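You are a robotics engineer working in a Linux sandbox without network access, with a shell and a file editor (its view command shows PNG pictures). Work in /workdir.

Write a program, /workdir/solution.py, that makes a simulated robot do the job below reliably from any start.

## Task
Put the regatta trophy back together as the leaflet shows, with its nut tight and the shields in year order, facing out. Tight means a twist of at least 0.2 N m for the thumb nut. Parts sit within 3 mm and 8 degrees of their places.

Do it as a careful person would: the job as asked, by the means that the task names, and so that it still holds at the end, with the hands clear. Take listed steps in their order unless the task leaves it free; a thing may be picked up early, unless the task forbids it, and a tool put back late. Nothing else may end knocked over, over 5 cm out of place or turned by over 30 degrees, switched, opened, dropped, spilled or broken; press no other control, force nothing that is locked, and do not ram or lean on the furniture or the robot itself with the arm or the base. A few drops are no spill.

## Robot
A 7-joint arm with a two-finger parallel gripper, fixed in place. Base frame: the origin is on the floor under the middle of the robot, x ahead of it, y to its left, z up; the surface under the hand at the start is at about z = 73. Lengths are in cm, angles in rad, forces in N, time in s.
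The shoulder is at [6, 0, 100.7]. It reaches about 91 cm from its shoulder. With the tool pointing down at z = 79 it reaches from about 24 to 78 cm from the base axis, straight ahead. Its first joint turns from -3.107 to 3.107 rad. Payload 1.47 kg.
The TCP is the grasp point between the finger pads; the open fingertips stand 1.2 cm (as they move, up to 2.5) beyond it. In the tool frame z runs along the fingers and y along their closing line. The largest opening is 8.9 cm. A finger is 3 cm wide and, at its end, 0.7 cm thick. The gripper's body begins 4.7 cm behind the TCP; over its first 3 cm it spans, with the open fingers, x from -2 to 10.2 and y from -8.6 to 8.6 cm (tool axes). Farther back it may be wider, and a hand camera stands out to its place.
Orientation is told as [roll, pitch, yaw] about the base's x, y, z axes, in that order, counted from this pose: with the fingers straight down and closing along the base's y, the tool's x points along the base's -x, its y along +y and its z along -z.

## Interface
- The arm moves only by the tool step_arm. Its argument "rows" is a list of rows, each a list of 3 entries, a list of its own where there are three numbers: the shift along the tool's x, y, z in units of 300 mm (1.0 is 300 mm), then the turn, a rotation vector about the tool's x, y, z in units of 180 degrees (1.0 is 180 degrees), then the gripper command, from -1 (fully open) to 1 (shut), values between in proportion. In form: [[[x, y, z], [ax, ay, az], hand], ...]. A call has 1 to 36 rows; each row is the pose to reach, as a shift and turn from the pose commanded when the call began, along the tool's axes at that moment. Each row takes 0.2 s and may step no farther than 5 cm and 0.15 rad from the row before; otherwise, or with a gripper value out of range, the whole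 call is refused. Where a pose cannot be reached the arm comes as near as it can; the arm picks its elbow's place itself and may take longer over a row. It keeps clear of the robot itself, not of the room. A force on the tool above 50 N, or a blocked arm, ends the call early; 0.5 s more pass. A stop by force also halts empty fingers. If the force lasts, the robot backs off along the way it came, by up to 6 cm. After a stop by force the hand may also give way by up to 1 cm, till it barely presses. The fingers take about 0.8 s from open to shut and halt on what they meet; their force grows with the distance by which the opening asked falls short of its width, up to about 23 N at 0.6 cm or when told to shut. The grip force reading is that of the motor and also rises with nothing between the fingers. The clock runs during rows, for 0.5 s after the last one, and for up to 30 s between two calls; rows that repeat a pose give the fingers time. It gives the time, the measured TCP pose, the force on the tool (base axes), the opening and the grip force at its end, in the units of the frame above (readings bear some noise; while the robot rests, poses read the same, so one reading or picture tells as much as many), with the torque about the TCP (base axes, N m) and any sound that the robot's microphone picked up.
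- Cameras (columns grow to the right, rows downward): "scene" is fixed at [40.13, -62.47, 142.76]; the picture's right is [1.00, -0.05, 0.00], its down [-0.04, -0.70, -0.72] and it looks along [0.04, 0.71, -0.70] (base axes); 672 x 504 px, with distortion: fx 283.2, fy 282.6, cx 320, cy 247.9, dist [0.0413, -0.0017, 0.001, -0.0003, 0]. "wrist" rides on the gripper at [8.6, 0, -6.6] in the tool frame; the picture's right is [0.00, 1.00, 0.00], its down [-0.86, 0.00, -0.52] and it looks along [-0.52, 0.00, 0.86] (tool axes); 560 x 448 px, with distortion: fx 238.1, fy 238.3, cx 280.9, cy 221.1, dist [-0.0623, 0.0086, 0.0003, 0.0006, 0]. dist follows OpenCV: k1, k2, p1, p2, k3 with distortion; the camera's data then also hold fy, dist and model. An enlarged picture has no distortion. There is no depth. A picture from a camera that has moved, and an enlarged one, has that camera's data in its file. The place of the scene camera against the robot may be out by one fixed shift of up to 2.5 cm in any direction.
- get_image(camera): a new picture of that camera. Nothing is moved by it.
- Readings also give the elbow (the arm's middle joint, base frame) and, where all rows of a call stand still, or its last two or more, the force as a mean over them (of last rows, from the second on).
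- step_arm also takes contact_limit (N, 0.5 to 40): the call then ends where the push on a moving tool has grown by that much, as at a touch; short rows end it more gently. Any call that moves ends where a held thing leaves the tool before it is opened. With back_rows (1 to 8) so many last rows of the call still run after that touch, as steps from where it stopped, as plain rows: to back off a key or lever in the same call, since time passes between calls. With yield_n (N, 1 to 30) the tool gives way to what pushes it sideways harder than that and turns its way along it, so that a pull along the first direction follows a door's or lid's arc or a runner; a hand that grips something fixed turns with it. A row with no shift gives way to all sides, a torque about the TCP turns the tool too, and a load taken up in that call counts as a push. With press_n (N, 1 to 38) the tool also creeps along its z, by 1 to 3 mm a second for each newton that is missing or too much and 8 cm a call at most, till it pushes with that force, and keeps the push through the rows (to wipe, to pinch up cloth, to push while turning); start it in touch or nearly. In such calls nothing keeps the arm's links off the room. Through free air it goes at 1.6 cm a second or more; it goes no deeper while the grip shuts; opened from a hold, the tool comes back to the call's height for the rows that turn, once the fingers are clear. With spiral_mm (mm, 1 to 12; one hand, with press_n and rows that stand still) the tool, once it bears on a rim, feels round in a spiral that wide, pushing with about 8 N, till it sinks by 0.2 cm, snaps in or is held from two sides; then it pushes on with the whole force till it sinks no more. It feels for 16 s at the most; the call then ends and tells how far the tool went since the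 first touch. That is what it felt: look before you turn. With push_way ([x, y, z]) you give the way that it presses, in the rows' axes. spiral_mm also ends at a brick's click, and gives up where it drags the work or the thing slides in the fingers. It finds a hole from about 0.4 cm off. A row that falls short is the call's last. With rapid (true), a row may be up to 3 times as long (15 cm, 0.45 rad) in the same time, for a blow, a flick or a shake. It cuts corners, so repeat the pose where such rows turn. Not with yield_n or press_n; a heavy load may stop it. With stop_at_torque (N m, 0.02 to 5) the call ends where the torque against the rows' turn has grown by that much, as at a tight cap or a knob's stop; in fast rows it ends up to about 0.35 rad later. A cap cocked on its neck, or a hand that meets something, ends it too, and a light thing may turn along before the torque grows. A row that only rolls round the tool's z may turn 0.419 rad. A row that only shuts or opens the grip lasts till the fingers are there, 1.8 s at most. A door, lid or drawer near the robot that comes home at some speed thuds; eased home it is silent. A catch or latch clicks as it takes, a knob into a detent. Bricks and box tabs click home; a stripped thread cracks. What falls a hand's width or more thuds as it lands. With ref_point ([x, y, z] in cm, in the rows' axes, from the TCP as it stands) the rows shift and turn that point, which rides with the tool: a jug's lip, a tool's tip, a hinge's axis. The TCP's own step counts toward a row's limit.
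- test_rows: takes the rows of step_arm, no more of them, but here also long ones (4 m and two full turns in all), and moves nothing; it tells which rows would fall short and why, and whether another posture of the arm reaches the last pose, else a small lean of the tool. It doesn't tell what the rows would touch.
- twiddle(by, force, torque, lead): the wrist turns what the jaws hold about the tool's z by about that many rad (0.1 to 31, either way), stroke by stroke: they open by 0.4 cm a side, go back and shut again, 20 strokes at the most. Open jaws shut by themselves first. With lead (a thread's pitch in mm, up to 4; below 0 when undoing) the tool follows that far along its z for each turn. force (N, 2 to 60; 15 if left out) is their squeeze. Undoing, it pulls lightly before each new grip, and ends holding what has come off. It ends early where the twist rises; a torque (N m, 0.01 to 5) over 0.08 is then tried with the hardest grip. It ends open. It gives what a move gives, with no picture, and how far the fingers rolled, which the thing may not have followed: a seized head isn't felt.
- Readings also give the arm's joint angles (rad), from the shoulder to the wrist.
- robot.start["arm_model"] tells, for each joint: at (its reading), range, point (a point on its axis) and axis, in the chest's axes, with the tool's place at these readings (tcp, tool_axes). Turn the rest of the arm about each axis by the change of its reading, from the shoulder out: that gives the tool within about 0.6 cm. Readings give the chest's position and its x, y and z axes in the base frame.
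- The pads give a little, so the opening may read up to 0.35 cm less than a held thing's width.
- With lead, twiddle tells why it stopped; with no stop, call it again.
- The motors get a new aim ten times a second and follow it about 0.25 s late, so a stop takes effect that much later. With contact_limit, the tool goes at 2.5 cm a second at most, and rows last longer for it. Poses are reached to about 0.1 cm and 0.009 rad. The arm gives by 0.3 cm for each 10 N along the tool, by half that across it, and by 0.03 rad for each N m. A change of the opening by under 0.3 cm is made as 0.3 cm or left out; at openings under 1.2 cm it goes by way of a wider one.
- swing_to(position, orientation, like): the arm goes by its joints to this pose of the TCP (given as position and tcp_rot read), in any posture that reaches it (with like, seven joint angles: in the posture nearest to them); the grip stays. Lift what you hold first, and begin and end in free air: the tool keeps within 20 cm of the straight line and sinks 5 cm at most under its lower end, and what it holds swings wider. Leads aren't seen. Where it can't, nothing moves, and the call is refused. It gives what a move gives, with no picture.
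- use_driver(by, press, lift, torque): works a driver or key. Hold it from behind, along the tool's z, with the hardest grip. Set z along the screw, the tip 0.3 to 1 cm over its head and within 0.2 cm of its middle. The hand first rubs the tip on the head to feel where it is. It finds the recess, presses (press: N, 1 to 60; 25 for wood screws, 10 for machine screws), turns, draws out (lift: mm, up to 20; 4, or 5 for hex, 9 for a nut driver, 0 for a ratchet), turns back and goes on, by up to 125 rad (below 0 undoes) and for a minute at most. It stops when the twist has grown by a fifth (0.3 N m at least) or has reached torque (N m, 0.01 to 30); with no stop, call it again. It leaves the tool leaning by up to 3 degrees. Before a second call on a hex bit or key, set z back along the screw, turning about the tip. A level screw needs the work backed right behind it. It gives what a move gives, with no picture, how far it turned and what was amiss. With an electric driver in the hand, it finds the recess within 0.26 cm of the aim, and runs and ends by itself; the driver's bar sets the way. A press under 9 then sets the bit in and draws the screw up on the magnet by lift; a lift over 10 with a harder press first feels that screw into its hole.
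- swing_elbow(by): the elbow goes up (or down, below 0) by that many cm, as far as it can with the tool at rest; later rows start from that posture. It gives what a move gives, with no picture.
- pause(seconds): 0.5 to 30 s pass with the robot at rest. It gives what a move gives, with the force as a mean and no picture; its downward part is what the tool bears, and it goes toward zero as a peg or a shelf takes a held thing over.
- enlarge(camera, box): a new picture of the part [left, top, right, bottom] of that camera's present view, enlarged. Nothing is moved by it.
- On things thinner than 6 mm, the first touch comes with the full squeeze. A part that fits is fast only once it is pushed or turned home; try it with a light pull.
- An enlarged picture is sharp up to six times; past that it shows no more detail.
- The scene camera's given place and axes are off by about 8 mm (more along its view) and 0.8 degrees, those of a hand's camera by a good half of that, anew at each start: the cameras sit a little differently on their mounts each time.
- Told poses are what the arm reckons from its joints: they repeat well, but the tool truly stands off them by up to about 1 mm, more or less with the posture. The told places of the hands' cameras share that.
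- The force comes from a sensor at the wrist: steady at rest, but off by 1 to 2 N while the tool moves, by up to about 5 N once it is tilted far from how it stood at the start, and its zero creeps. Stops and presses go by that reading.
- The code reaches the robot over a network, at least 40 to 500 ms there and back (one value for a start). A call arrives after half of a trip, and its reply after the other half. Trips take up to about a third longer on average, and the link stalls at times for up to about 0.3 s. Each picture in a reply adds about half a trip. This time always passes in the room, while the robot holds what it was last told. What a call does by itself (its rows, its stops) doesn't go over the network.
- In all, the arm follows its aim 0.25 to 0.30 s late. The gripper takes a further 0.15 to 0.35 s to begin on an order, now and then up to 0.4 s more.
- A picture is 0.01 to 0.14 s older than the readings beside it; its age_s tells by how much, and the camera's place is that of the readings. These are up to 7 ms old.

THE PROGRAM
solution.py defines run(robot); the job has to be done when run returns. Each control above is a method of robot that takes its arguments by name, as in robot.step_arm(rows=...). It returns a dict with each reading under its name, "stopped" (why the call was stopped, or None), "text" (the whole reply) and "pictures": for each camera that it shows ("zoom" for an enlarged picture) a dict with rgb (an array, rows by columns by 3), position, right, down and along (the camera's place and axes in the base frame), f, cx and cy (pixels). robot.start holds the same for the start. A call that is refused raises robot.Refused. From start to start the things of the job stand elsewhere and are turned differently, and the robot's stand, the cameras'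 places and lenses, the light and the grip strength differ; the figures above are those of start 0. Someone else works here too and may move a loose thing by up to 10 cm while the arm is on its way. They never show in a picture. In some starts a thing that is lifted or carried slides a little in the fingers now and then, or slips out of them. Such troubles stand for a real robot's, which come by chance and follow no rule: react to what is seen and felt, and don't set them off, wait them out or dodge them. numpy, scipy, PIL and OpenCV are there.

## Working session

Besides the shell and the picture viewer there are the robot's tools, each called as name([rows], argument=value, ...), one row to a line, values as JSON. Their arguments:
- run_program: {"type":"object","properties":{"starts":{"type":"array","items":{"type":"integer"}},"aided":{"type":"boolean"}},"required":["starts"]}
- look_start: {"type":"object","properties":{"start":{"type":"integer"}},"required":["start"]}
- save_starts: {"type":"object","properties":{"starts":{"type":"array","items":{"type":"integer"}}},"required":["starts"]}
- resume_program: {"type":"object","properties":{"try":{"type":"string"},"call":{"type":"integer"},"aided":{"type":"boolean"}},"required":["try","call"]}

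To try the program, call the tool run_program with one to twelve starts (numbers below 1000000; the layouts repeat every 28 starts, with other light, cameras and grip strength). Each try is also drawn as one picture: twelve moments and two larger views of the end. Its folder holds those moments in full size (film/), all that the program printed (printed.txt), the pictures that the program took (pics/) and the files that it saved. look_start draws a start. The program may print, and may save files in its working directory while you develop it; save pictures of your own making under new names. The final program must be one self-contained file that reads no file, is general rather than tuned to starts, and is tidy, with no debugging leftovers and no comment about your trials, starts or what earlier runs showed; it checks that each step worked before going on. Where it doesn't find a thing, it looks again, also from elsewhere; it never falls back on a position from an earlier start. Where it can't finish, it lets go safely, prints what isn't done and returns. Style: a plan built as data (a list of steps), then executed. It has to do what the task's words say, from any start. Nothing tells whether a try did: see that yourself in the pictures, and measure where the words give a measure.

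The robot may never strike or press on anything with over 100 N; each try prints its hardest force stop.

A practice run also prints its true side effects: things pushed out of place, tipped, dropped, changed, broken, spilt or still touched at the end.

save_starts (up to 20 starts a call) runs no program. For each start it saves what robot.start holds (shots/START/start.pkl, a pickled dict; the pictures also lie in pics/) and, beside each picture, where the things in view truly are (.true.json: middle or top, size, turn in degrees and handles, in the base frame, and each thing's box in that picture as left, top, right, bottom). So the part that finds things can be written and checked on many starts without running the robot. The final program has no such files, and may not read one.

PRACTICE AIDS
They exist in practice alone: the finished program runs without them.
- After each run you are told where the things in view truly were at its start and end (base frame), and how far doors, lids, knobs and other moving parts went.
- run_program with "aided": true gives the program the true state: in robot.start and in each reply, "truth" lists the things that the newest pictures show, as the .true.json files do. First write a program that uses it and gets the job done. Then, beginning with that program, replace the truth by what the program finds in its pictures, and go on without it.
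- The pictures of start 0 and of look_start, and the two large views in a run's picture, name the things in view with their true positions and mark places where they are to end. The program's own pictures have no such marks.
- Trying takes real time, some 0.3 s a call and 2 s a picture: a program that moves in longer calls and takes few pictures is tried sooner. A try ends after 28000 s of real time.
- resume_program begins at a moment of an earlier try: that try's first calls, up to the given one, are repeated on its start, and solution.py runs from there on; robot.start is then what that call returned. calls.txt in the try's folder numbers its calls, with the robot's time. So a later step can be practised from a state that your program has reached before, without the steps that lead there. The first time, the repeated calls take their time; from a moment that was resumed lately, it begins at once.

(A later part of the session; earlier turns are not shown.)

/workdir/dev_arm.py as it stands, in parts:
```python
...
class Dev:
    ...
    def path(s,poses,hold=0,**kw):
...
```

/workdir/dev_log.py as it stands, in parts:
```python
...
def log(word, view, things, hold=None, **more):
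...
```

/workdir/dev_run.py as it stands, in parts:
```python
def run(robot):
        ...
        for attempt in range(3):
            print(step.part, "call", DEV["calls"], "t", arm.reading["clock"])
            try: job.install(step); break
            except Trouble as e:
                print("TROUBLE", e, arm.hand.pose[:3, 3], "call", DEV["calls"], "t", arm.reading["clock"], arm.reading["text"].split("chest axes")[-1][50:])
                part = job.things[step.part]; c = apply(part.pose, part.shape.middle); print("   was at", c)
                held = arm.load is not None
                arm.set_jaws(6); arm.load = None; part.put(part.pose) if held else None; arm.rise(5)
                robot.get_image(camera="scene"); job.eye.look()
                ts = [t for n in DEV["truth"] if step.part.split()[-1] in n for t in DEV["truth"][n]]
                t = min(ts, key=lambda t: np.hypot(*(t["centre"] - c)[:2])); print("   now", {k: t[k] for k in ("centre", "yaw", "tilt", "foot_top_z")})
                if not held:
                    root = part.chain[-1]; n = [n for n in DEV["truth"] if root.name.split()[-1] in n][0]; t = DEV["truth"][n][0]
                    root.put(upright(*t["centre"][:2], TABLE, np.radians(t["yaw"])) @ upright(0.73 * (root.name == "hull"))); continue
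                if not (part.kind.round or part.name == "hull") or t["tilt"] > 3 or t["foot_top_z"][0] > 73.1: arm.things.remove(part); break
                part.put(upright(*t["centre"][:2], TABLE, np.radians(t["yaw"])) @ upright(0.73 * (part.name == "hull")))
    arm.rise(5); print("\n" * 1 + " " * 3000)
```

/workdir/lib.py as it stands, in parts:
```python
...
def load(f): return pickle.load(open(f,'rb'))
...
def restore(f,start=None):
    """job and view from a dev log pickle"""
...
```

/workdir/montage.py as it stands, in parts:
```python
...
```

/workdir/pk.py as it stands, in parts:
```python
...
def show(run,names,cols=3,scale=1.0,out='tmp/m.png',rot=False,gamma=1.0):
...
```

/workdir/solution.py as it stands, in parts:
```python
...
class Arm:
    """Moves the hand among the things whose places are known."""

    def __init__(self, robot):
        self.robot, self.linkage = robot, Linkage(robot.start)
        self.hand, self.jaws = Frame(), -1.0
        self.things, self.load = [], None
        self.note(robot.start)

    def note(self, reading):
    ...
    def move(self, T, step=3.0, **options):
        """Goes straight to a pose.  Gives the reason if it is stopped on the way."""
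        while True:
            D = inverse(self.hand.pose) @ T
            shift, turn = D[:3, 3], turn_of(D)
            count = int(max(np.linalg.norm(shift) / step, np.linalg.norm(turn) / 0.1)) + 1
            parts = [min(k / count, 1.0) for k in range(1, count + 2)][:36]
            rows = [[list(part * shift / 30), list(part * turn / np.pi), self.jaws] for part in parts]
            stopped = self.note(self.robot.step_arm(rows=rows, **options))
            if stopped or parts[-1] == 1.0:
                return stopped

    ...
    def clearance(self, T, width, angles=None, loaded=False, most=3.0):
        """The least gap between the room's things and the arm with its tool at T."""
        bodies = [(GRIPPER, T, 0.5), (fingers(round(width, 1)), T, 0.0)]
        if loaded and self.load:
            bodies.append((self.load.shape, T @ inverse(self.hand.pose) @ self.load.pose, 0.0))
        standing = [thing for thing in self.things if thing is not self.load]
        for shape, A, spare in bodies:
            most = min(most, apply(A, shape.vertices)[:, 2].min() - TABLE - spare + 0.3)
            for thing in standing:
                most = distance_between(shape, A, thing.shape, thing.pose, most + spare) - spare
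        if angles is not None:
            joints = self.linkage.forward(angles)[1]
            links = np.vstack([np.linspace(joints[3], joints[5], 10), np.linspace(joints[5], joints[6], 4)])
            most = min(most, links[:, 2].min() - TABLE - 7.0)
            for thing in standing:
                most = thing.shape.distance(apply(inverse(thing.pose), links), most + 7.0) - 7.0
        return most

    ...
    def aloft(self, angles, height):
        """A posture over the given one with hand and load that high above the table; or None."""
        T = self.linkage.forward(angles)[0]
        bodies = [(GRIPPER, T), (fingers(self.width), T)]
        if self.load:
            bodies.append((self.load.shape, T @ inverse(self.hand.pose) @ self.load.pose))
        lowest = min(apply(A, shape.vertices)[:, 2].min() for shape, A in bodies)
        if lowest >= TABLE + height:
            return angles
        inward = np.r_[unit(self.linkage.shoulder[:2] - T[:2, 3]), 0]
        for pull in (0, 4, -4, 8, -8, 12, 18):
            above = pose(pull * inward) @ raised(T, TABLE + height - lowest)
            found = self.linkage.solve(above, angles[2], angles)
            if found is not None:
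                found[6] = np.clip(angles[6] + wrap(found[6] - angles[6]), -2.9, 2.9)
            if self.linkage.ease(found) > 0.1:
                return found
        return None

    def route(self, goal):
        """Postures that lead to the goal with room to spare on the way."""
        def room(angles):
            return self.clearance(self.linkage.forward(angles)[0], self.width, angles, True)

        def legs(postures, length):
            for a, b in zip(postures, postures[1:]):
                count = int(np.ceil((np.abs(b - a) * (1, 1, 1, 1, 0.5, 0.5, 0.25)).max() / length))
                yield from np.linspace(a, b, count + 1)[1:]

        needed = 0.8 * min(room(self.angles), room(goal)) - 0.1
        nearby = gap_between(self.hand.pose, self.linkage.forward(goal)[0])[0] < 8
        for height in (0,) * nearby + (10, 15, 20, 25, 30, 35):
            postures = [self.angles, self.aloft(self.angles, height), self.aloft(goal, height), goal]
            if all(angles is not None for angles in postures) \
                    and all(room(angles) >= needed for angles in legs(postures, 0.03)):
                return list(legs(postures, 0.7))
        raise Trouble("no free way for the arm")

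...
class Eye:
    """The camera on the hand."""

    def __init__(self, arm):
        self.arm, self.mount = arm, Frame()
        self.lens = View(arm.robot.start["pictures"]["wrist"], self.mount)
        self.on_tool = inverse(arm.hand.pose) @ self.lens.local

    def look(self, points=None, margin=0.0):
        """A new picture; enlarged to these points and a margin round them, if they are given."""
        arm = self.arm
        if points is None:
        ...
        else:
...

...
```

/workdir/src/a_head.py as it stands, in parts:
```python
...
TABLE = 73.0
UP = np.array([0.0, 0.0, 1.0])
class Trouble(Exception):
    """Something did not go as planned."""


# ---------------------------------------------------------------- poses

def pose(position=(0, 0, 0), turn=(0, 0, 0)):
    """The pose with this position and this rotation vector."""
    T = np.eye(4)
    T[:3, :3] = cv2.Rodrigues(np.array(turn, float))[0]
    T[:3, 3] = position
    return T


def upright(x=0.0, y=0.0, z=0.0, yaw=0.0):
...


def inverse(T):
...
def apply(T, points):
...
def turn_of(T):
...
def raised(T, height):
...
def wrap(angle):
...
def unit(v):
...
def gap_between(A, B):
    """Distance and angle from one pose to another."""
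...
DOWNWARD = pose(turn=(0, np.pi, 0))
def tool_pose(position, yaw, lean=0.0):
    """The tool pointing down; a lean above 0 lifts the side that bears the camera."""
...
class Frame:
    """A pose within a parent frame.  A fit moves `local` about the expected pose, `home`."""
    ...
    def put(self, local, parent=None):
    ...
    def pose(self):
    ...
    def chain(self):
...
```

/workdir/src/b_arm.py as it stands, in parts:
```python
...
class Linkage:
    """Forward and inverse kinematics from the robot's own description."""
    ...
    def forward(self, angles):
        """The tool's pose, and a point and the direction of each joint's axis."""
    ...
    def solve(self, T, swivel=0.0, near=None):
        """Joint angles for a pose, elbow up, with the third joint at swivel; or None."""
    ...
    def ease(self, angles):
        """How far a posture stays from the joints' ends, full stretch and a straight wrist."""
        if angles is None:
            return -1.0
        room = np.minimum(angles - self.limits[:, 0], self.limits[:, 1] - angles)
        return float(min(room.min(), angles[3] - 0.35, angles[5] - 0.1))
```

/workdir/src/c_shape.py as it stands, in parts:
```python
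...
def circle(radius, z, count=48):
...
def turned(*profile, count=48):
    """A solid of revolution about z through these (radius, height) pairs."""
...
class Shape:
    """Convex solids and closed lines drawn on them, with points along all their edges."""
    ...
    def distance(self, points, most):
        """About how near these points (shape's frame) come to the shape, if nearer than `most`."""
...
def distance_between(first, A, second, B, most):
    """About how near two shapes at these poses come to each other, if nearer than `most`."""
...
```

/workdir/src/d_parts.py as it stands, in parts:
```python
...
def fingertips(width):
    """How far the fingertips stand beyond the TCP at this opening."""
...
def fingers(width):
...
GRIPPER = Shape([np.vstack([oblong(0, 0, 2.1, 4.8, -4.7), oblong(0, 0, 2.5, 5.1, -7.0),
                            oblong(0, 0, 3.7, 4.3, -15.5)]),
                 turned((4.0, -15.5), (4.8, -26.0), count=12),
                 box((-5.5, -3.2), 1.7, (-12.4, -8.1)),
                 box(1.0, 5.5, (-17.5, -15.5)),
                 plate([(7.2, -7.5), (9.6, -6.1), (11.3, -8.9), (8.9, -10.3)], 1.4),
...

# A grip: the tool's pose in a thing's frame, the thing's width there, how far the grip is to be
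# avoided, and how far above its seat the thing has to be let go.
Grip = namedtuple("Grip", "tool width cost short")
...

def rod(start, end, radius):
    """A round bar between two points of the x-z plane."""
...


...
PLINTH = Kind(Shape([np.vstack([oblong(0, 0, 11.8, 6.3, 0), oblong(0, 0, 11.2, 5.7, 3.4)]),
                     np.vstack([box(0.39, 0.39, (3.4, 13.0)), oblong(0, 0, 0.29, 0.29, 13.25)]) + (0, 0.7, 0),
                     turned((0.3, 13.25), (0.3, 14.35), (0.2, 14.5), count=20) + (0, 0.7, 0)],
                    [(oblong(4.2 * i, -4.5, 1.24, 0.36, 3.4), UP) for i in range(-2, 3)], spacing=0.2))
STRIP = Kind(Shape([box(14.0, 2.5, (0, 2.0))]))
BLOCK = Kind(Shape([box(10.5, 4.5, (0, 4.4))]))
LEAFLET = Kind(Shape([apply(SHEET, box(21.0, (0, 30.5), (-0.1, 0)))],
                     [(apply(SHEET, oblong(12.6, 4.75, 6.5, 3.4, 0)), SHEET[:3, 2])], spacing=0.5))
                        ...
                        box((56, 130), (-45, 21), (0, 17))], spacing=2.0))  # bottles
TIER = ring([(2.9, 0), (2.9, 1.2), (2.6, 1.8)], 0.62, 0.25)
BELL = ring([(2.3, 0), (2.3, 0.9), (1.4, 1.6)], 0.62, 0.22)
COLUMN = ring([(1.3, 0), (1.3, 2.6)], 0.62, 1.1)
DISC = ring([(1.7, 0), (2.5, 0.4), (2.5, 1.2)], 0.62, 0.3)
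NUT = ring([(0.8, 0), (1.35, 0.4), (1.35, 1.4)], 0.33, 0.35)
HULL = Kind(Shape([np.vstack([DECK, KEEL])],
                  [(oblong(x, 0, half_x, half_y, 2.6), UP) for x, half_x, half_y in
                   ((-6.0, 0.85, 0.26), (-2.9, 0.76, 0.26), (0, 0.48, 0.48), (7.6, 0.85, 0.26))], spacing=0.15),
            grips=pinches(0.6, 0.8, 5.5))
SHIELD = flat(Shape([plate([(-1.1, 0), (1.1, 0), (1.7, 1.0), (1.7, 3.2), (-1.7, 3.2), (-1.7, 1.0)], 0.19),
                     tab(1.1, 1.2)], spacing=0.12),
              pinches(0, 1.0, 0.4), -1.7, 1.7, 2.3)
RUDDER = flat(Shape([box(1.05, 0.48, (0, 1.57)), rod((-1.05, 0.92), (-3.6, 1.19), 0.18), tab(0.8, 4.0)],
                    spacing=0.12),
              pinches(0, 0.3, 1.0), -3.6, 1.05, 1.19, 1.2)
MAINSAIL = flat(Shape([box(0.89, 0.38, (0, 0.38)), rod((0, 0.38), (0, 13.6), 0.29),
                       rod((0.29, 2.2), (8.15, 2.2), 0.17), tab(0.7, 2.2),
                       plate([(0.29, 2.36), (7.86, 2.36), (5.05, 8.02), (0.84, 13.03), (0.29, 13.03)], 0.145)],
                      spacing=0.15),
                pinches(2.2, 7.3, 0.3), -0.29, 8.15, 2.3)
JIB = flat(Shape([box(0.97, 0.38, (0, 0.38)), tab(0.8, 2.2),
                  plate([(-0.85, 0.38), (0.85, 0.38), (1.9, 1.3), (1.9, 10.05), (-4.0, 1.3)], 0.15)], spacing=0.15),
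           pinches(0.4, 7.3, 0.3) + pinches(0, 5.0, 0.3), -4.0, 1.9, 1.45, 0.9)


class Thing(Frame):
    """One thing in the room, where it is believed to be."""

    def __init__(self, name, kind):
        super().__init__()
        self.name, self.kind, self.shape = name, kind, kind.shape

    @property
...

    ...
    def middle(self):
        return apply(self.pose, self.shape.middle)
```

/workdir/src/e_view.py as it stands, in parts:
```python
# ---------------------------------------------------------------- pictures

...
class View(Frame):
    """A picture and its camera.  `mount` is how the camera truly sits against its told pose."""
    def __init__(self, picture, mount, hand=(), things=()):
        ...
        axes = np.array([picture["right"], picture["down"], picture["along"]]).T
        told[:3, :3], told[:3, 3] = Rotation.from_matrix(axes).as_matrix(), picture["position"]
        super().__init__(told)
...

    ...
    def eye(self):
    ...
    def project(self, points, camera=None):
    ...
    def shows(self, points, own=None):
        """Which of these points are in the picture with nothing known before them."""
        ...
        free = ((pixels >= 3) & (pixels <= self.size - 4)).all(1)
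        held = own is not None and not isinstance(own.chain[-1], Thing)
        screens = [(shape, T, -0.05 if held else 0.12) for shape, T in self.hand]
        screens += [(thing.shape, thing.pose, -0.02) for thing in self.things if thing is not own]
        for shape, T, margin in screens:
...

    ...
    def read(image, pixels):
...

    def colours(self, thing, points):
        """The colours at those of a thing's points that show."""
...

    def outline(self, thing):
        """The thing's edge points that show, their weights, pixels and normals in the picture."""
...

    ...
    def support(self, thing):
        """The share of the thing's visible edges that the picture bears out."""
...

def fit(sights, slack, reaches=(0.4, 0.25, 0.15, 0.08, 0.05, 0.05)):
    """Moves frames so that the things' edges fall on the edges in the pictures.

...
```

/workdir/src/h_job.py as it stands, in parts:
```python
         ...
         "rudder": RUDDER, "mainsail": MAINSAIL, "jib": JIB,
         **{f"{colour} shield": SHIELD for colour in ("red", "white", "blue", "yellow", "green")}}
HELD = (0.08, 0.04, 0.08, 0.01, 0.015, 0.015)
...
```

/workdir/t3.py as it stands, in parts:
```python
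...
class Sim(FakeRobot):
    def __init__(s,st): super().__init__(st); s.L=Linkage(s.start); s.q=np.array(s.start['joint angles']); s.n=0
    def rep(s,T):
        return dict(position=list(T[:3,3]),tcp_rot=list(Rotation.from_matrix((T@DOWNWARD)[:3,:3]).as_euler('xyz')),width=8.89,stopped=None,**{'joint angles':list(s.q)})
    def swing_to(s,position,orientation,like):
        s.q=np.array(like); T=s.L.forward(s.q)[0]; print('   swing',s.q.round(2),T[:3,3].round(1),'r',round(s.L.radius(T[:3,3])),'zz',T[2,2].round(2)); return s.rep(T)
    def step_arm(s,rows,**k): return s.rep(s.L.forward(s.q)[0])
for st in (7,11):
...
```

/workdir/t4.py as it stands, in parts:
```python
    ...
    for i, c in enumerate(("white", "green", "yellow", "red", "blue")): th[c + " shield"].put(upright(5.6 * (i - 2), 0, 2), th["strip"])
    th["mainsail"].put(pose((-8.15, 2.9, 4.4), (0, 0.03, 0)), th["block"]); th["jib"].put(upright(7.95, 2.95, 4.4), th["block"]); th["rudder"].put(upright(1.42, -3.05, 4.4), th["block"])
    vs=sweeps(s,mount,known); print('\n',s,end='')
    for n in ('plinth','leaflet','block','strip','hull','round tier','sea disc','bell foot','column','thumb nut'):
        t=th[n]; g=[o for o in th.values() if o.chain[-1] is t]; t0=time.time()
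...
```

```bash
cd /workdir; cat > t5.py <<'E'
from lib import *
for s in (9,10,14):
  for k in (1,2):
    job,v=restore(f'runs/014_start{s}/00{k}_faces_strip.pkl'); out=[]
    for c in ("white", "green", "yellow", "red", "blue"):
        t=job.things[c+' shield']; side=np.sign(apply(inverse(t.pose),v.eye)[1])
        P=np.array([(x,side*0.23,z) for x in np.linspace(-1.2,1.2,17) for z in np.linspace(1.1,2.7,9)])
        col=np.log(v.colours(t,P)+5); m=np.median(col,0)
        ink=np.percentile(np.abs(col-m).mean(1),85)
        out.append(f"{c[:3]} {m[0]-m[1]:.2f} {m[2]-m[1]:.2f} L{m[1]:.1f} ink{ink:.2f}")
    print(s,k,' | '.join(out))
E
python t5.py; python - <<'E'
import sys; sys.path.insert(0,'/workdir')
from lib import *
job,v=restore('/workdir/runs/014_start10/001_faces_strip.pkl'); ims=[]
for c in ("white", "green", "yellow", "red", "blue"):
    t=job.things[c+' shield']; xs,zs=np.meshgrid(np.arange(-2,2,0.02),np.arange(3.5,-0.5,-0.02))
    ims.append(v.read(v.rgb,v.project(apply(t.pose,np.stack([xs,0*xs-0.19,zs],-1))))[...,::-1])
cv2.imwrite('/workdir/tmp/m.png',np.hstack(ims))
E
```

```text
9 1 whi 0.16 -0.23 L4.7 ink0.26 | gre -0.22 -0.85 L4.1 ink0.66 | yel 0.39 -2.04 L4.3 ink0.31 | red 1.05 -0.61 L3.5 ink0.68 | blu 0.09 0.27 L3.8 ink0.59
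9 2 whi 0.67 -1.74 L4.0 ink0.12 | gre 0.66 -1.90 L4.1 ink0.14 | yel 0.65 -1.95 L4.0 ink0.15 | red 0.65 -1.93 L3.9 ink0.13 | blu 0.61 -1.63 L3.9 ink0.15
10 1 whi 0.18 -0.16 L4.7 ink0.25 | gre -0.22 -0.78 L4.1 ink0.71 | yel 0.35 -1.95 L4.4 ink0.32 | red 1.15 -0.41 L3.5 ink0.78 | blu 0.04 0.40 L3.9 ink0.52
10 2 whi 0.64 -1.69 L3.9 ink0.07 | gre 0.64 -1.73 L3.9 ink0.08 | yel 0.62 -1.69 L4.0 ink0.06 | red 0.61 -1.72 L4.0 ink0.06 | blu 0.54 -1.24 L4.0 ink0.06
14 1 whi 0.23 -0.17 L4.5 ink0.34 | gre -0.17 -0.80 L3.9 ink0.68 | yel 0.40 -1.84 L4.2 ink0.34 | red 0.99 -0.52 L3.3 ink0.52 | blu 0.17 0.32 L3.5 ink0.42
14 2 whi 0.64 -1.63 L3.9 ink0.14 | gre 0.62 -1.63 L4.0 ink0.14 | yel 0.61 -1.65 L4.0 ink0.14 | red 0.63 -1.69 L3.9 ink0.16 | blu 0.60 -1.46 L3.8 ink0.16
```

View /workdir/tmp/m.png

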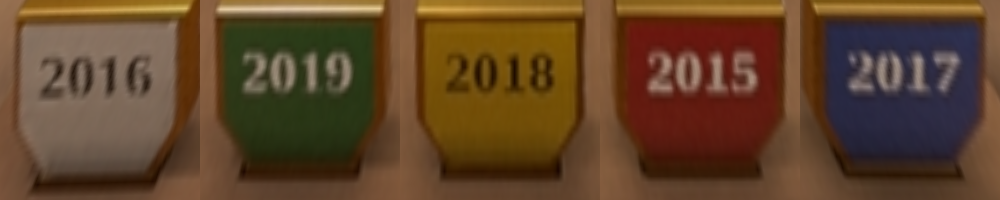

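```bash
cd /workdir; python - <<'E'
s=open('src/d_parts.py').read()
a=s.index('# A grip: the tool'); b=s.index('def rod(')
s=s[:a]+'''Grip = namedtuple("Grip", "tool width cost")  # the tool's pose in a thing's frame, and the width there
LEANS = np.radians((0, 15, 25, 35, 45, -15, -30))
OVER = np.radians((-35, 45, 55))  # leans of the grips that turn a thing over by a right angle


def pinch(x, y, low, width, yaw, lean, setback=0.0):
    """The tool's pose with the pads' middle over x, y and their lowest point at `low`.

    The setback moves the pads toward the side that the hand leans to.
    """
    height = low + 1.6 * np.cos(lean) + 1.6 * abs(np.sin(lean)) - 0.12 * abs(np.sin(2 * lean))
    pads = tool_pose((np.sign(lean) * setback, 0, height), 0, lean)
    return upright(x, y, 0, yaw) @ pads @ pose((0, 0, 1.6 - fingertips(width)))


def pinches(x, low, width, yaws=(0, np.pi), cost=0.0):
    return [Grip(pinch(x, 0, low, width, yaw, lean), width, cost) for yaw in yaws for lean in LEANS]


# ---------------------------------------------------------------- the things

# A sort of thing.  Its origin is where it bears on what carries it, and its rests are the poses in
# which it can lie on level ground.  A ring is the same however it is turned about its z; its hue
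# is the log of red and of blue over green.
Kind = namedtuple("Kind", "shape rests grips round hue", defaults=((np.eye(4),), (), False, None))


def ring(profile, hole, low, hue):
    top, radius = profile[-1][1], max(radius for radius, _ in profile)
    shape = Shape([turned(*profile)], [(circle(hole, top, 24), UP), (circle(hole, 0, 24), -UP)], spacing=0.15)
    rests = [np.eye(4), pose((-top / 2, 0, radius), (0, np.pi / 2, 0))]
    if len(profile) > 2:
        rests.append(pose((0, 0, top), (np.pi, 0, 0)))
    over = [Grip(inverse(rest) @ pinch(0, 0, 0.15, 2 * radius, 0, lean, max(2.4 - radius, 0)), 2 * radius, 0.8)
            for rest in rests[::2] for lean in OVER]
    return Kind(shape, rests, pinches(0, low, 2 * radius, [0]) + over, True, hue)


def flat(shape, grips, left, right, height):
    """A part that stands in a slot.  Lying on its side, it is taken from left to right at that height."""
    hull = ConvexHull(shape.vertices)
    sides = np.diff(shape.vertices[hull.simplices], axis=1)
    areas = np.linalg.norm(np.cross(sides[:, 0], sides[:, 1]), axis=1)
    rests, width = [], right - left
    for side in (1, -1):
        *normal, offset = hull.equations[np.argmax(areas * (side * hull.equations[:, 1] > 0.9))]
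        up = -np.array(normal)
        ahead = unit(UP - up[2] * up)
        rest = pose((0, 0, -offset))
        rest[:3, :3] = ahead, np.cross(up, ahead), up
        x, y, _ = apply(rest, ((left + right) / 2, 0, height))
        rests.append(rest)
        for yaw, lean in [(np.pi * (lean < 0), lean) for lean in OVER] + [(0, 0), (np.pi, 0)]:
            tool = pinch(x, y, 0.06, width, yaw, lean, 1.45 * (abs(np.sin(lean)) - np.cos(lean)))
            grips = grips + [Grip(inverse(rest) @ tool, width, 1.0)]
    return Kind(shape, rests, grips)


'''+s[b:]
s=s.replace("0.62, 0.25)","0.62, 0.25, (0.1, -0.1))").replace("0.62, 0.22)","0.62, 0.22, (0.1, -0.15))").replace("0.62, 1.1)","0.62, 1.1, (-0.15, 0.55))").replace("0.62, 0.3)","0.62, 0.3, (-1.1, -0.1))").replace("0.33, 0.35)","0.33, 0.35, (0.33, -0.95))")
s=s.replace("1.19, 1.2)","1.19)").replace("1.45, 0.9)","1.45)").replace("pinches(0, 5.0, 0.3)","pinches(0, 5.0, 0.3, cost=0.05)")
s=s.replace('''

class Thing(Frame):''','''PILLAR = Kind(Shape([turned((8.0, -30.0), (8.0, 10.0), count=12)], spacing=3.0))  # the arm's own, up to its shoulder

ENAMELS = {"red": (1.15, -0.45), "white": (0.18, -0.18), "blue": (0.0, 0.45), "yellow": (0.38, -1.9),
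           "green": (-0.3, -0.85)}
STRIP_SLOTS = [upright(5.6 * i, 0, 2.0) for i in range(-2, 3)]
BLOCK_SLOTS = {"rudder": upright(1.42, -3.05, 4.4), "mainsail": upright(-8.15, 2.9, 4.4),
               "jib": upright(7.95, 2.95, 4.4)}
HALF_TURN = upright(yaw=np.pi)


class Thing(Frame):''')
s=s.replace('''    def __init__(self, name, kind):
        super().__init__()
''','''    def __init__(self, name, kind, local=np.eye(4), parent=None):
        super().__init__(local, parent)
''')
s=s.replace('''        return apply(self.pose, self.shape.middle)
''','''        return apply(self.pose, self.shape.middle)

    @property
    def standing(self):
        return self.pose[2, 2] > 0.9

    @property
    def held(self):
        return not isinstance(self.chain[-1], Thing)
''')
open('src/d_parts.py','w').write(s)

s=open('src/e_view.py').read()
s=s.replace('''        held = own is not None and not isinstance(own.chain[-1], Thing)
        screens = [(shape, T, -0.05 if held else 0.12) for shape, T in self.hand]
''','''        screens = [(shape, T, -0.05 if own and own.held else 0.12) for shape, T in self.hand]
''')
a=s.index('    def colours('); b=s.index('    def outline(')
s=s[:a]+'''    def tones(self, thing, points):
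        """The log colours at those of a thing's points that show."""
        points = apply(thing.pose, points)
        points = points[self.shows(points)]
        if not len(points):
            return np.zeros((0, 3))
        return np.log(self.read(self.rgb, self.project(points)[None])[0] + 5.0)

    def hue(self, thing, points):
        """The log of red and of blue over green at a thing's points; None if too few show."""
        tones = self.tones(thing, points)
        return np.median(tones[:, ::2] - tones[:, 1:2], axis=0) if len(tones) > len(points) / 3 else None

    def face(self, shield):
        """The side of a shield that shows (1 for +y), its hue and whether it bears a year; or None."""
        sight = unit(apply(inverse(shield.pose), self.eye) - shield.shape.middle)
        side = np.sign(sight[1])
        year, plain = [np.array([(x, 0.23 * side, z) for x in np.linspace(-1, 1, 31) for z in heights])
                       for heights in ((1.95, 2.15, 2.35), (1.1, 1.25, 1.4))]
        bands = [self.tones(shield, points)[:, :2].mean(1) for points in (year, plain)]
        if abs(sight[1]) < 0.25 or min(map(len, bands)) < 60:
            return None
        return side, self.hue(shield, plain), bands[0].std() - bands[1].std() > 0.06

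'''+s[b:]
s=s.replace('''def fit(sights''','''def support(views, things):
    """The mean support for these things, by how much of them each view shows."""
    pairs = [(view.support(thing), view.outline(thing)[1].sum() ** 0.5) for view in views for thing in things]
    shares, weights = np.array(pairs).reshape(-1, 2).T
    return float(shares @ weights / (weights.sum() + 0.3))


def fit(sights''')
open('src/e_view.py','w').write(s)

s=open('src/b_arm.py').read()
s=s.replace('''"""How far a posture stays from the joints' ends, full stretch and a straight wrist."""''','''"""How far a posture stays from the joints' ends, full stretch, a straight wrist and leaning back."""''')
s=s.replace("angles[5] - 0.1))","angles[5] - 0.1, angles[1] + 0.75))")
open('src/b_arm.py','w').write(s)
E
cat > src/f_motion.py <<'E'
# ---------------------------------------------------------------- moving

Stance = namedtuple("Stance", "tool rise angles cost")  # the angles are those with the tool raised by `rise`


def awkwardness(T):
    """How far a tool pose is from pointing straight down, in the ways that matter."""
    if T[2, 2] > -0.45 or abs(T[2, 1]) > 0.37:
        return np.inf
    return float(np.arccos(min(-T[2, 2], 1.0)) + 0.1 * (T[2, 0] < -0.1))


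class Arm:
    """Moves the hand among the things whose places are known."""

    def __init__(self, robot):
        self.robot, self.linkage = robot, Linkage(robot.start)
        self.hand, self.jaws = Frame(), -1.0
        self.things = []
        self.bounds = [Thing("pillar", PILLAR, pose(self.linkage.shoulder))]
        self.refused = []
        self.load, self.load_width = None, 0.0
        self.note(robot.start)

    def note(self, reading):
        T = pose(reading["position"])
        T[:3, :3] = Rotation.from_euler("xyz", reading["tcp_rot"]).as_matrix()
        self.hand.put(T @ DOWNWARD)
        self.reading, self.angles = reading, np.array(reading["joint angles"])
        self.width = round(max(reading["width"], 0.0), 1)

    def call(self, control, **arguments):
        """Works one of the robot's controls.  Gives the reason if it was stopped."""
        try:
            self.note(getattr(self.robot, control)(**arguments))
        except self.robot.Refused as refusal:
            raise Trouble(f"refused: {refusal}") from None
        stopped = self.reading["stopped"]
        if self.load and ("left the tool" in (stopped or "") or self.reading["width"] < self.load_width / 2):
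            part, self.load = self.load, None
            part.put(part.pose)
            raise Missing(part, "has slipped out of the fingers")
        return stopped

    def move(self, T, step=3.0, **options):
        """Goes straight to a pose.  Gives the reason if it is stopped on the way."""
        while True:
            D = inverse(self.hand.pose) @ T
            shift, turn = D[:3, 3], turn_of(D)
            count = int(max(np.linalg.norm(shift) / step, np.linalg.norm(turn) / 0.1)) + 1
            parts = [min(k / count, 1.0) for k in range(1, count + 2)][:36]
            rows = [[list(part * shift / 30), list(part * turn / np.pi), self.jaws] for part in parts]
            stopped = self.call("step_arm", rows=rows, **options)
            if stopped or parts[-1] == 1.0 or gap_between(self.hand.pose, T)[0] > np.linalg.norm(shift) - 0.5:
                return stopped

    def reach(self, T, step=3.0, **options):
        """Goes straight to a pose, through what should be free air."""
        stopped = self.move(T, step, **options)
        if stopped or gap_between(self.hand.pose, T)[0] > 0.6:
            raise Trouble(f"the hand did not get there: {stopped}")

    def rise(self, height, step=3.0):
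        self.move(raised(self.hand.pose, height), step)

    def set_jaws(self, width):
        self.jaws = float(np.clip(1 - (width - 0.07) / 4.44, -1, 1))
        self.call("step_arm", rows=[[[0, 0, 0], [0, 0, 0], self.jaws]] * 3)

    def cargo(self):
        """The held thing and its pose in the tool's frame; or None."""
        return self.load and (self.load, inverse(self.hand.pose) @ self.load.pose)

    def clearance(self, T, width, cargo=None, angles=None, skip=None, most=3.0):
        """The least gap between the room's things and the arm with its tool at T."""
        bodies = [(GRIPPER, T, 0.5), (fingers(round(width, 1)), T, 0.0)]
        if cargo:
            skip = cargo[0]
            bodies.append((skip.shape, T @ cargo[1], 0.0))
        standing = [(thing.shape, thing.pose) for thing in self.bounds + self.things
                    if thing is not skip and thing is not self.load]
        for shape, A, spare in bodies:
            most = min(most, apply(A, shape.vertices)[:, 2].min() - TABLE - spare + 0.3)
            for other, B in standing:
                most = distance_between(shape, A, other, B, most + spare) - spare
        if angles is not None:
            joints = self.linkage.forward(angles)[1]
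            links = np.vstack([np.linspace(joints[3], joints[5], 10), np.linspace(joints[5], joints[6], 4)])
            most = min(most, links[:, 2].min() - TABLE - 7.0)
            for other, B in standing[1:]:
                most = other.distance(apply(inverse(B), links), most + 7.0) - 7.0
        return most

    def posture(self, T, rise, width, skip=None):
        """The best stance in which the arm gets to T and to `rise` above it; or None."""
        options = []
        for swivel in (0.0, 0.4, -0.4, 0.8, -0.8):
            low = self.linkage.solve(T, swivel)
            high = None if low is None else self.linkage.solve(raised(T, rise), swivel, low)
            ease = min(self.linkage.ease(low), self.linkage.ease(high))
            if ease > 0.1 and abs(high[6] - low[6]) < 1 \
                    and all(np.abs(high - other).max() > 0.15 for other in self.refused) \
                    and self.clearance(T, width, None, low, skip, 1.0) > 0.1:
                cost = 3 * max(0.3 - ease, 0) + 0.5 * abs(swivel) + 0.02 * abs(high[6])
                options.append(Stance(T, rise, high, cost))
            if (options and ease > 0.3) or (low is None and not swivel):
                break
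        return min(options, key=lambda option: option.cost, default=None)

    def stance(self, T, width, cargo, least=0.2):
        """How the hand can come straight down on T, and go up again, with and without a part; or None."""
        part, hold = cargo
        if awkwardness(T) == np.inf:
            return None
        gap = self.clearance(T, width, skip=part, most=1.0)
        if gap < least or self.linkage.solve(T) is None:
            return None
        over = apply(T @ hold, part.shape.vertices)[:, 2].max() \
            - apply(T, fingers(round(width, 1)).vertices)[:, 2].min()
        for rise in np.arange(1.5, 25, 1.5):
            gap = min(gap, self.clearance(raised(T, rise), width, skip=part, most=1.0))
            if gap < least:
                break
            if rise > max(over + 1.5, 4.0) and self.clearance(raised(T, rise), width, cargo, most=2.0) > 1.3:
                found = self.posture(T, rise, width, part)
                return found and found._replace(cost=found.cost + awkwardness(T) + 2 * max(0.45 - gap, 0))
        return None

    def aloft(self, angles, height):
        """A posture over the given one with hand and load that high above the table; or None."""
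        T = self.linkage.forward(angles)[0]
        bodies = [(GRIPPER, T), (fingers(self.width), T)]
        if self.load:
            bodies.append((self.load.shape, T @ self.cargo()[1]))
        lowest = min(apply(A, shape.vertices)[:, 2].min() for shape, A in bodies)
        if lowest >= TABLE + height:
            return angles
        inward = np.r_[unit(self.linkage.shoulder[:2] - T[:2, 3]), 0]
        for pull in (0, 4, -4, 8, -8, 12, 18):
            above = pose(pull * inward) @ raised(T, TABLE + height - lowest)
            found = self.linkage.solve(above, angles[2], angles)
            if found is not None:
                found[6] = np.clip(angles[6] + wrap(found[6] - angles[6]), -2.9, 2.9)
            if self.linkage.ease(found) > 0.1:
                return found
        return None

    def route(self, goal):
        """Postures that lead to the goal with room to spare on the way; a load is kept low."""
        def room(angles):
            return self.clearance(self.linkage.forward(angles)[0], self.width, self.cargo(), angles)

        def legs(postures, length):
            for a, b in zip(postures, postures[1:]):
                count = int(np.ceil((np.abs(b - a) * (1, 1, 1, 1, 0.5, 0.5, 0.25)).max() / length))
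                yield from np.linspace(a, b, count + 1)[1:]

        needed = 0.8 * min(room(self.angles), room(goal)) - 0.1
        nearby = gap_between(self.hand.pose, self.linkage.forward(goal)[0])[0] < 8
        for height in (0,) * nearby + (7, 11) * bool(self.load) + (17, 22, 27, 32, 37):
            postures = [self.angles, self.aloft(self.angles, height), self.aloft(goal, height), goal]
            if all(angles is not None for angles in postures) \
                    and all(room(angles) >= needed for angles in legs(postures, 0.03)):
                return list(legs(postures, 0.7))
        raise Trouble("no free way for the arm")

    def travel(self, stance):
        """Swings through free air to the raised pose of a stance."""
        goal = raised(stance.tool, stance.rise)
        try:
            postures = self.route(stance.angles)
            for posture, T in zip(postures, [self.linkage.forward(p)[0] for p in postures[:-1]] + [goal]):
                turn = Rotation.from_matrix((T @ DOWNWARD)[:3, :3]).as_euler("xyz")
                stopped = self.call("swing_to", position=list(T[:3, 3]), orientation=list(turn), like=list(posture))
                if stopped:
                    raise Trouble(stopped)
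        except Missing:
            raise
        except Trouble:
            self.refused.append(stance.angles)
            raise
        self.reach(goal)


E
python - <<'E'
s=open('/workdir/src/a_head.py').read()
s=s.replace('''    """Something did not go as planned."""
''','''    """Something did not go as planned."""


class Missing(Trouble):
    """A thing is not where it was believed to be."""

    def __init__(self, thing, news="is not where it was"):
        super().__init__(f"the {thing.name} {news}")
        self.thing = thing
''')
open('/workdir/src/a_head.py','w').write(s)
E
cat > src/g_sight.py <<'E'
# ---------------------------------------------------------------- seeing

# Slacks: how far a pose is likely to be off, along and about its three axes.
STANDING = (0.6, 0.6, 0.04, 0.002, 0.002, 0.06)  # a thing on the table
FALLEN = (0.6, 0.6, 0.2, 0.06, 0.06, 0.1)  # a part that has come down by itself
SEATED = (0.06, 0.06, 0.03, 0.04, 0.03, 0.03)  # a part in its seat
LET_GO = (0.1, 0.1, 0.3, 0.06, 0.05, 0.04)  # a part that has just been let go in its seat
WOBBLE = (0.04, 0.04, 0.04, 0.001, 0.001, 0.001)  # a told camera pose
MOUNTING = (0.8, 0.8, 0.8, 0.01, 0.01, 0.01)  # the camera on its bracket
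COARSE = (0.6, 0.4, 0.25, 0.15, 0.08, 0.05, 0.05)  # how far edges are sought, round by round
FINE = (0.15, 0.08, 0.05, 0.05)
SEEN = 0.55  # the least support for a thing that is there
ALL_ROUND = upright(30, 10, TABLE), (65, 90)  # the middle and the span of all that the arm reaches
WORKTOP = upright(-5, -15), (60, 36)  # the same for the table, in the leaflet's frame


def about(slack, T):
    """A slack that is given along the room's axes, along those of a pose."""
    return np.sqrt(np.square(np.reshape(slack, (2, 3))) @ np.square(T[:3, :3])).ravel()


class Eye:
    """The camera on the hand."""

    def __init__(self, arm):
        self.arm, self.mount = arm, Frame()
        self.lens = View(arm.robot.start["pictures"]["wrist"], self.mount)
        self.on_tool = inverse(arm.hand.pose) @ self.lens.local

    def look(self, points=None, margin=0.0):
        """A new picture; enlarged to these points and a margin round them, if they are given."""
        arm = self.arm
        if points is None:
            arm.call("get_image", camera="wrist")
        else:
            around = (points[:, None] + margin * np.vstack([np.eye(3), -np.eye(3)])).reshape(-1, 3)
            pixels = self.lens.project(around, arm.hand.pose @ self.on_tool @ self.mount.local)
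            low, high = np.clip([pixels.min(0), pixels.max(0)], 0, self.lens.size)
            half = self.lens.size * max(((high - low) / self.lens.size).max(), 0.2) / 2
            middle = np.clip((low + high) / 2, half, self.lens.size - half)
            arm.call("enlarge", camera="wrist", box=[int(value) for value in np.r_[middle - half, middle + half]])
        picture = arm.reading["pictures"]["wrist" if points is None else "zoom"]
        return View(picture, self.mount, [(fingers(arm.width), arm.hand.pose)], arm.things)

    def go(self, T):
        """Takes the hand to a pose in free air, if the arm can get there."""
        arm = self.arm
        stance = arm.posture(T, 0.0, arm.width)
        if not stance or arm.clearance(T, arm.width, arm.cargo(), stance.angles) < 2.5:
            return False
        try:
            arm.travel(stance)
        except Missing:
            raise
        except Trouble:
            return False
        return True

    def visit(self, point, distance, yaw, leans):
        """Takes the camera to where it sees the point from this distance, clear of the fingers."""
        for lean in leans:
            T = tool_pose((0, 0, 0), yaw, lean)
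            T[:3, 3] = point - apply(T @ self.on_tool, distance * unit(np.array([0.0, -0.25, 1.0])))
            if self.go(T):
                return True
        return False

    def look_round(self, point, distance, points, margin, count=2):
        """Pictures of these points from above, with the camera on different sides."""
        views, heading = [], self.arm.linkage.bearing(point)
        for turn, lean in ((1.57, 0.1), (-1.57, 0.1), (0.6, 0.3), (-0.6, 0.3), (2.6, -0.2), (-2.6, -0.2)):
            if len(views) < count and any(self.visit(point, distance + extra, heading + turn, (lean, 0.45, -0.35))
                                          for extra in (0, 8)):
                views.append(self.look(points, margin))
        return views

    def sweep(self, radius, side):
        """Pictures of all that lies before the robot, from high up."""
        arm, views = self.arm, []
        bearings = np.radians(np.arange(-50, 101, 25))
        if arm.linkage.bearing(arm.hand.pose[:3, 3]) > bearings.mean():
            bearings = bearings[::-1]
        for bearing in bearings:
            x, y = arm.linkage.shoulder[:2] + radius * np.array([np.cos(bearing), np.sin(bearing)])
            if self.go(tool_pose((x, y, TABLE + 40), bearing + side * 1.57, 0.3)):
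                views.append(self.look())
        return views


class Scout:
    """Finds the things and keeps track of them."""

    def __init__(self, arm):
        self.arm, self.eye = arm, Eye(arm)
        kinds = {"plinth": PLINTH, "leaflet": LEAFLET, "block": BLOCK, "strip": STRIP, "hull": HULL,
                 "sea disc": DISC, "round tier": TIER, "bell foot": BELL, "column": COLUMN, "thumb nut": NUT}
        self.things = {name: Thing(name, kind) for name, kind in kinds.items()}
        self.loose = list(self.things.values())
        for name, kind in (("rudder", RUDDER), ("mainsail", MAINSAIL), ("jib", JIB)):
            self.things[name] = Thing(name, kind, BLOCK_SLOTS[name], self.things["block"])
        for colour, slot in zip(ENAMELS, STRIP_SLOTS):
            self.things[f"{colour} shield"] = Thing(f"{colour} shield", SHIELD, slot, self.things["strip"])

    def group(self, thing):
        """This thing and what stands on it."""
        return [other for other in self.things.values() if thing in other.chain]

    def refit(self, views, thing, reaches=COARSE, slack=None):
        """Fits a thing, and all that stands together with it, to the pictures.  Gives its support."""
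        root = thing.chain[-1]
        group = self.group(root)
        root.put(root.pose)
        level = any(abs(rest[2] @ root.pose[2] - rest[2] @ rest[2] - root.pose[2, 3] * rest[2, 3]) < 1e9 for rest in root.kind.rests)
        slacks = {other: SEATED for other in group}
        slacks[root] = about(STANDING if root.standing and root.pose[2, 3] < TABLE + 0.3 else FALLEN, root.pose)
        fit([(view, other) for view in views for other in group], slacks | (slack or {}), reaches)
        return support(views, [thing])

    def confirm(self, views, thing, reaches=COARSE, slack=None):
        """Refits a thing that has to be there."""
        if self.refit(views, thing, reaches, slack) < SEEN:
            raise Missing(thing)
E
echo
```

```text
(no output)
```

```bash
cd /workdir; ls; wc -l src/*; cat src/a_head.py src/b_arm.py
```

```text
__pycache__
base.py
build.sh
dev_arm.py
dev_log.py
dev_run.py
dev_sweep.py
dev_x.py
dump.py
lib.py
meas.py
montage.py
old
pics
pk.py
runs
shots
solution.py
src
start0
t1.py
t2.py
t3.py
t4.py
t5.py
tmp
  106 src/a_head.py
   65 src/b_arm.py
  100 src/c_shape.py
  175 src/d_parts.py
  225 src/e_view.py
  184 src/f_motion.py
  122 src/g_sight.py
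  198 src/h_job.py
 1175 total
"""Puts the regatta trophy back together, step by step as its leaflet shows.

Lengths are in cm, angles in rad, forces in N.  A pose is a 4 x 4 matrix.
"""
from collections import namedtuple
from functools import lru_cache

import cv2
import numpy as np
from scipy.optimize import linear_sum_assignment
from scipy.spatial import ConvexHull
from scipy.spatial.transform import Rotation

TABLE = 73.0
UP = np.array([0.0, 0.0, 1.0])


class Trouble(Exception):
    """Something did not go as planned."""


class Missing(Trouble):
    """A thing is not where it was believed to be."""

    def __init__(self, thing, news="is not where it was"):
        super().__init__(f"the {thing.name} {news}")
        self.thing = thing


# ---------------------------------------------------------------- poses

def pose(position=(0, 0, 0), turn=(0, 0, 0)):
    """The pose with this position and this rotation vector."""
    T = np.eye(4)
    T[:3, :3] = cv2.Rodrigues(np.array(turn, float))[0]
    T[:3, 3] = position
    return T


def upright(x=0.0, y=0.0, z=0.0, yaw=0.0):
    return pose((x, y, z), (0, 0, yaw))


def inverse(T):
    out = np.eye(4)
    out[:3, :3] = T[:3, :3].T
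    out[:3, 3] = -T[:3, :3].T @ T[:3, 3]
    return out


def apply(T, points):
    return np.asarray(points, float) @ T[:3, :3].T + T[:3, 3]


def turn_of(T):
    return Rotation.from_matrix(T[:3, :3]).as_rotvec()


def yaw_of(T):
    return float(np.arctan2(-T[0, 1], T[1, 1]))


def raised(T, height):
    return pose((0, 0, height)) @ T


def wrap(angle):
    return (angle + np.pi) % (2 * np.pi) - np.pi


def unit(v):
    return v / np.maximum(np.linalg.norm(v, axis=-1, keepdims=True), 1e-12)


def gap_between(A, B):
    """Distance and angle from one pose to another."""
    D = inverse(A) @ B
    return float(np.linalg.norm(D[:3, 3])), float(np.linalg.norm(turn_of(D)))


DOWNWARD = pose(turn=(0, np.pi, 0))


def tool_pose(position, yaw, lean=0.0):
    """The tool pointing down; a lean above 0 lifts the side that bears the camera."""
    return upright(*position, yaw) @ pose(turn=(0, lean, 0)) @ DOWNWARD


class Frame:
    """A pose within a parent frame.  A fit moves `local` about the expected pose, `home`."""

    def __init__(self, local=np.eye(4), parent=None):
        self.put(local, parent)

    def put(self, local, parent=None):
        self.local, self.home, self.parent = local, local, parent

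    @property
    def pose(self):
        return self.local if self.parent is None else self.parent.pose @ self.local

    @property
    def chain(self):
        return [self] + ([] if self.parent is None else self.parent.chain)



# ---------------------------------------------------------------- the arm

class Linkage:
    """Forward and inverse kinematics from the robot's own description."""

    def __init__(self, start):
        model = start["arm_model"]
        chest = np.array(start["chest position"], float)
        self.rest = np.array(model["at"])
        self.limits = np.array(model["range"])
        self.points = np.array(model["point"]) + chest
        self.axes = unit(np.array(model["axis"]))
        self.tool = np.eye(4)
        self.tool[:3, :3] = Rotation.from_matrix(np.array(model["tool_axes"]).T).as_matrix()
        self.tool[:3, 3] = np.array(model["tcp"]) + chest
        self.shoulder = self.points[0]

    def forward(self, angles):
        """The tool's pose, and a point and the direction of each joint's axis."""
        R, t = np.eye(3), np.zeros(3)
        points, axes = np.empty((7, 3)), np.empty((7, 3))
        for i, change in enumerate(angles - self.rest):
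            points[i], axes[i] = R @ self.points[i] + t, R @ self.axes[i]
            step = cv2.Rodrigues(axes[i] * change)[0]
            R, t = step @ R, step @ (t - points[i]) + points[i]
        T = np.eye(4)
        T[:3, :3], T[:3, 3] = R, t
        return T @ self.tool, points, axes

    def bearing(self, position):
        return float(np.arctan2(position[1] - self.shoulder[1], position[0] - self.shoulder[0]))

    def radius(self, position):
        return float(np.hypot(*(position[:2] - self.shoulder[:2])))

    def solve(self, T, swivel=0.0, near=None):
        """Joint angles for a pose, elbow up, with the third joint at swivel; or None."""
        if near is None:
            wrist = T[:3, 3] - 24 * T[:3, 2]
            heading = self.bearing(wrist)
            stretch = np.clip((self.radius(wrist) - 42) / 30, -0.6, 0.9)
            near = [heading - swivel, 0.7 * stretch, swivel, 2.1 - 1.4 * stretch, 0, 1.2,
                    wrap(heading - yaw_of(T) - np.pi)]
        angles = np.array(near, float)
        angles[2] = swivel
        free = [0, 1, 3, 4, 5, 6]
        for _ in range(30):
            now, points, axes = self.forward(angles)
            miss = np.r_[(T[:3, 3] - now[:3, 3]) / 30, cv2.Rodrigues(T[:3, :3] @ now[:3, :3].T)[0].ravel()]
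            if np.linalg.norm(miss) < 1e-3:
                angles[6] = wrap(angles[6])
                return angles
            J = np.c_[np.cross(axes, now[:3, 3] - points) / 30, axes].T[:, free]
            step = np.linalg.solve(J.T @ J + 1e-4 * np.eye(6), J.T @ miss)
            angles[free] += step * min(1.0, 0.5 / np.abs(step).max())
        return None

    def ease(self, angles):
        """How far a posture stays from the joints' ends, full stretch, a straight wrist and leaning back."""
        if angles is None:
            return -1.0
        room = np.minimum(angles - self.limits[:, 0], self.limits[:, 1] - angles)
        return float(min(room.min(), angles[3] - 0.35, angles[5] - 0.1, angles[1] + 0.75))
```

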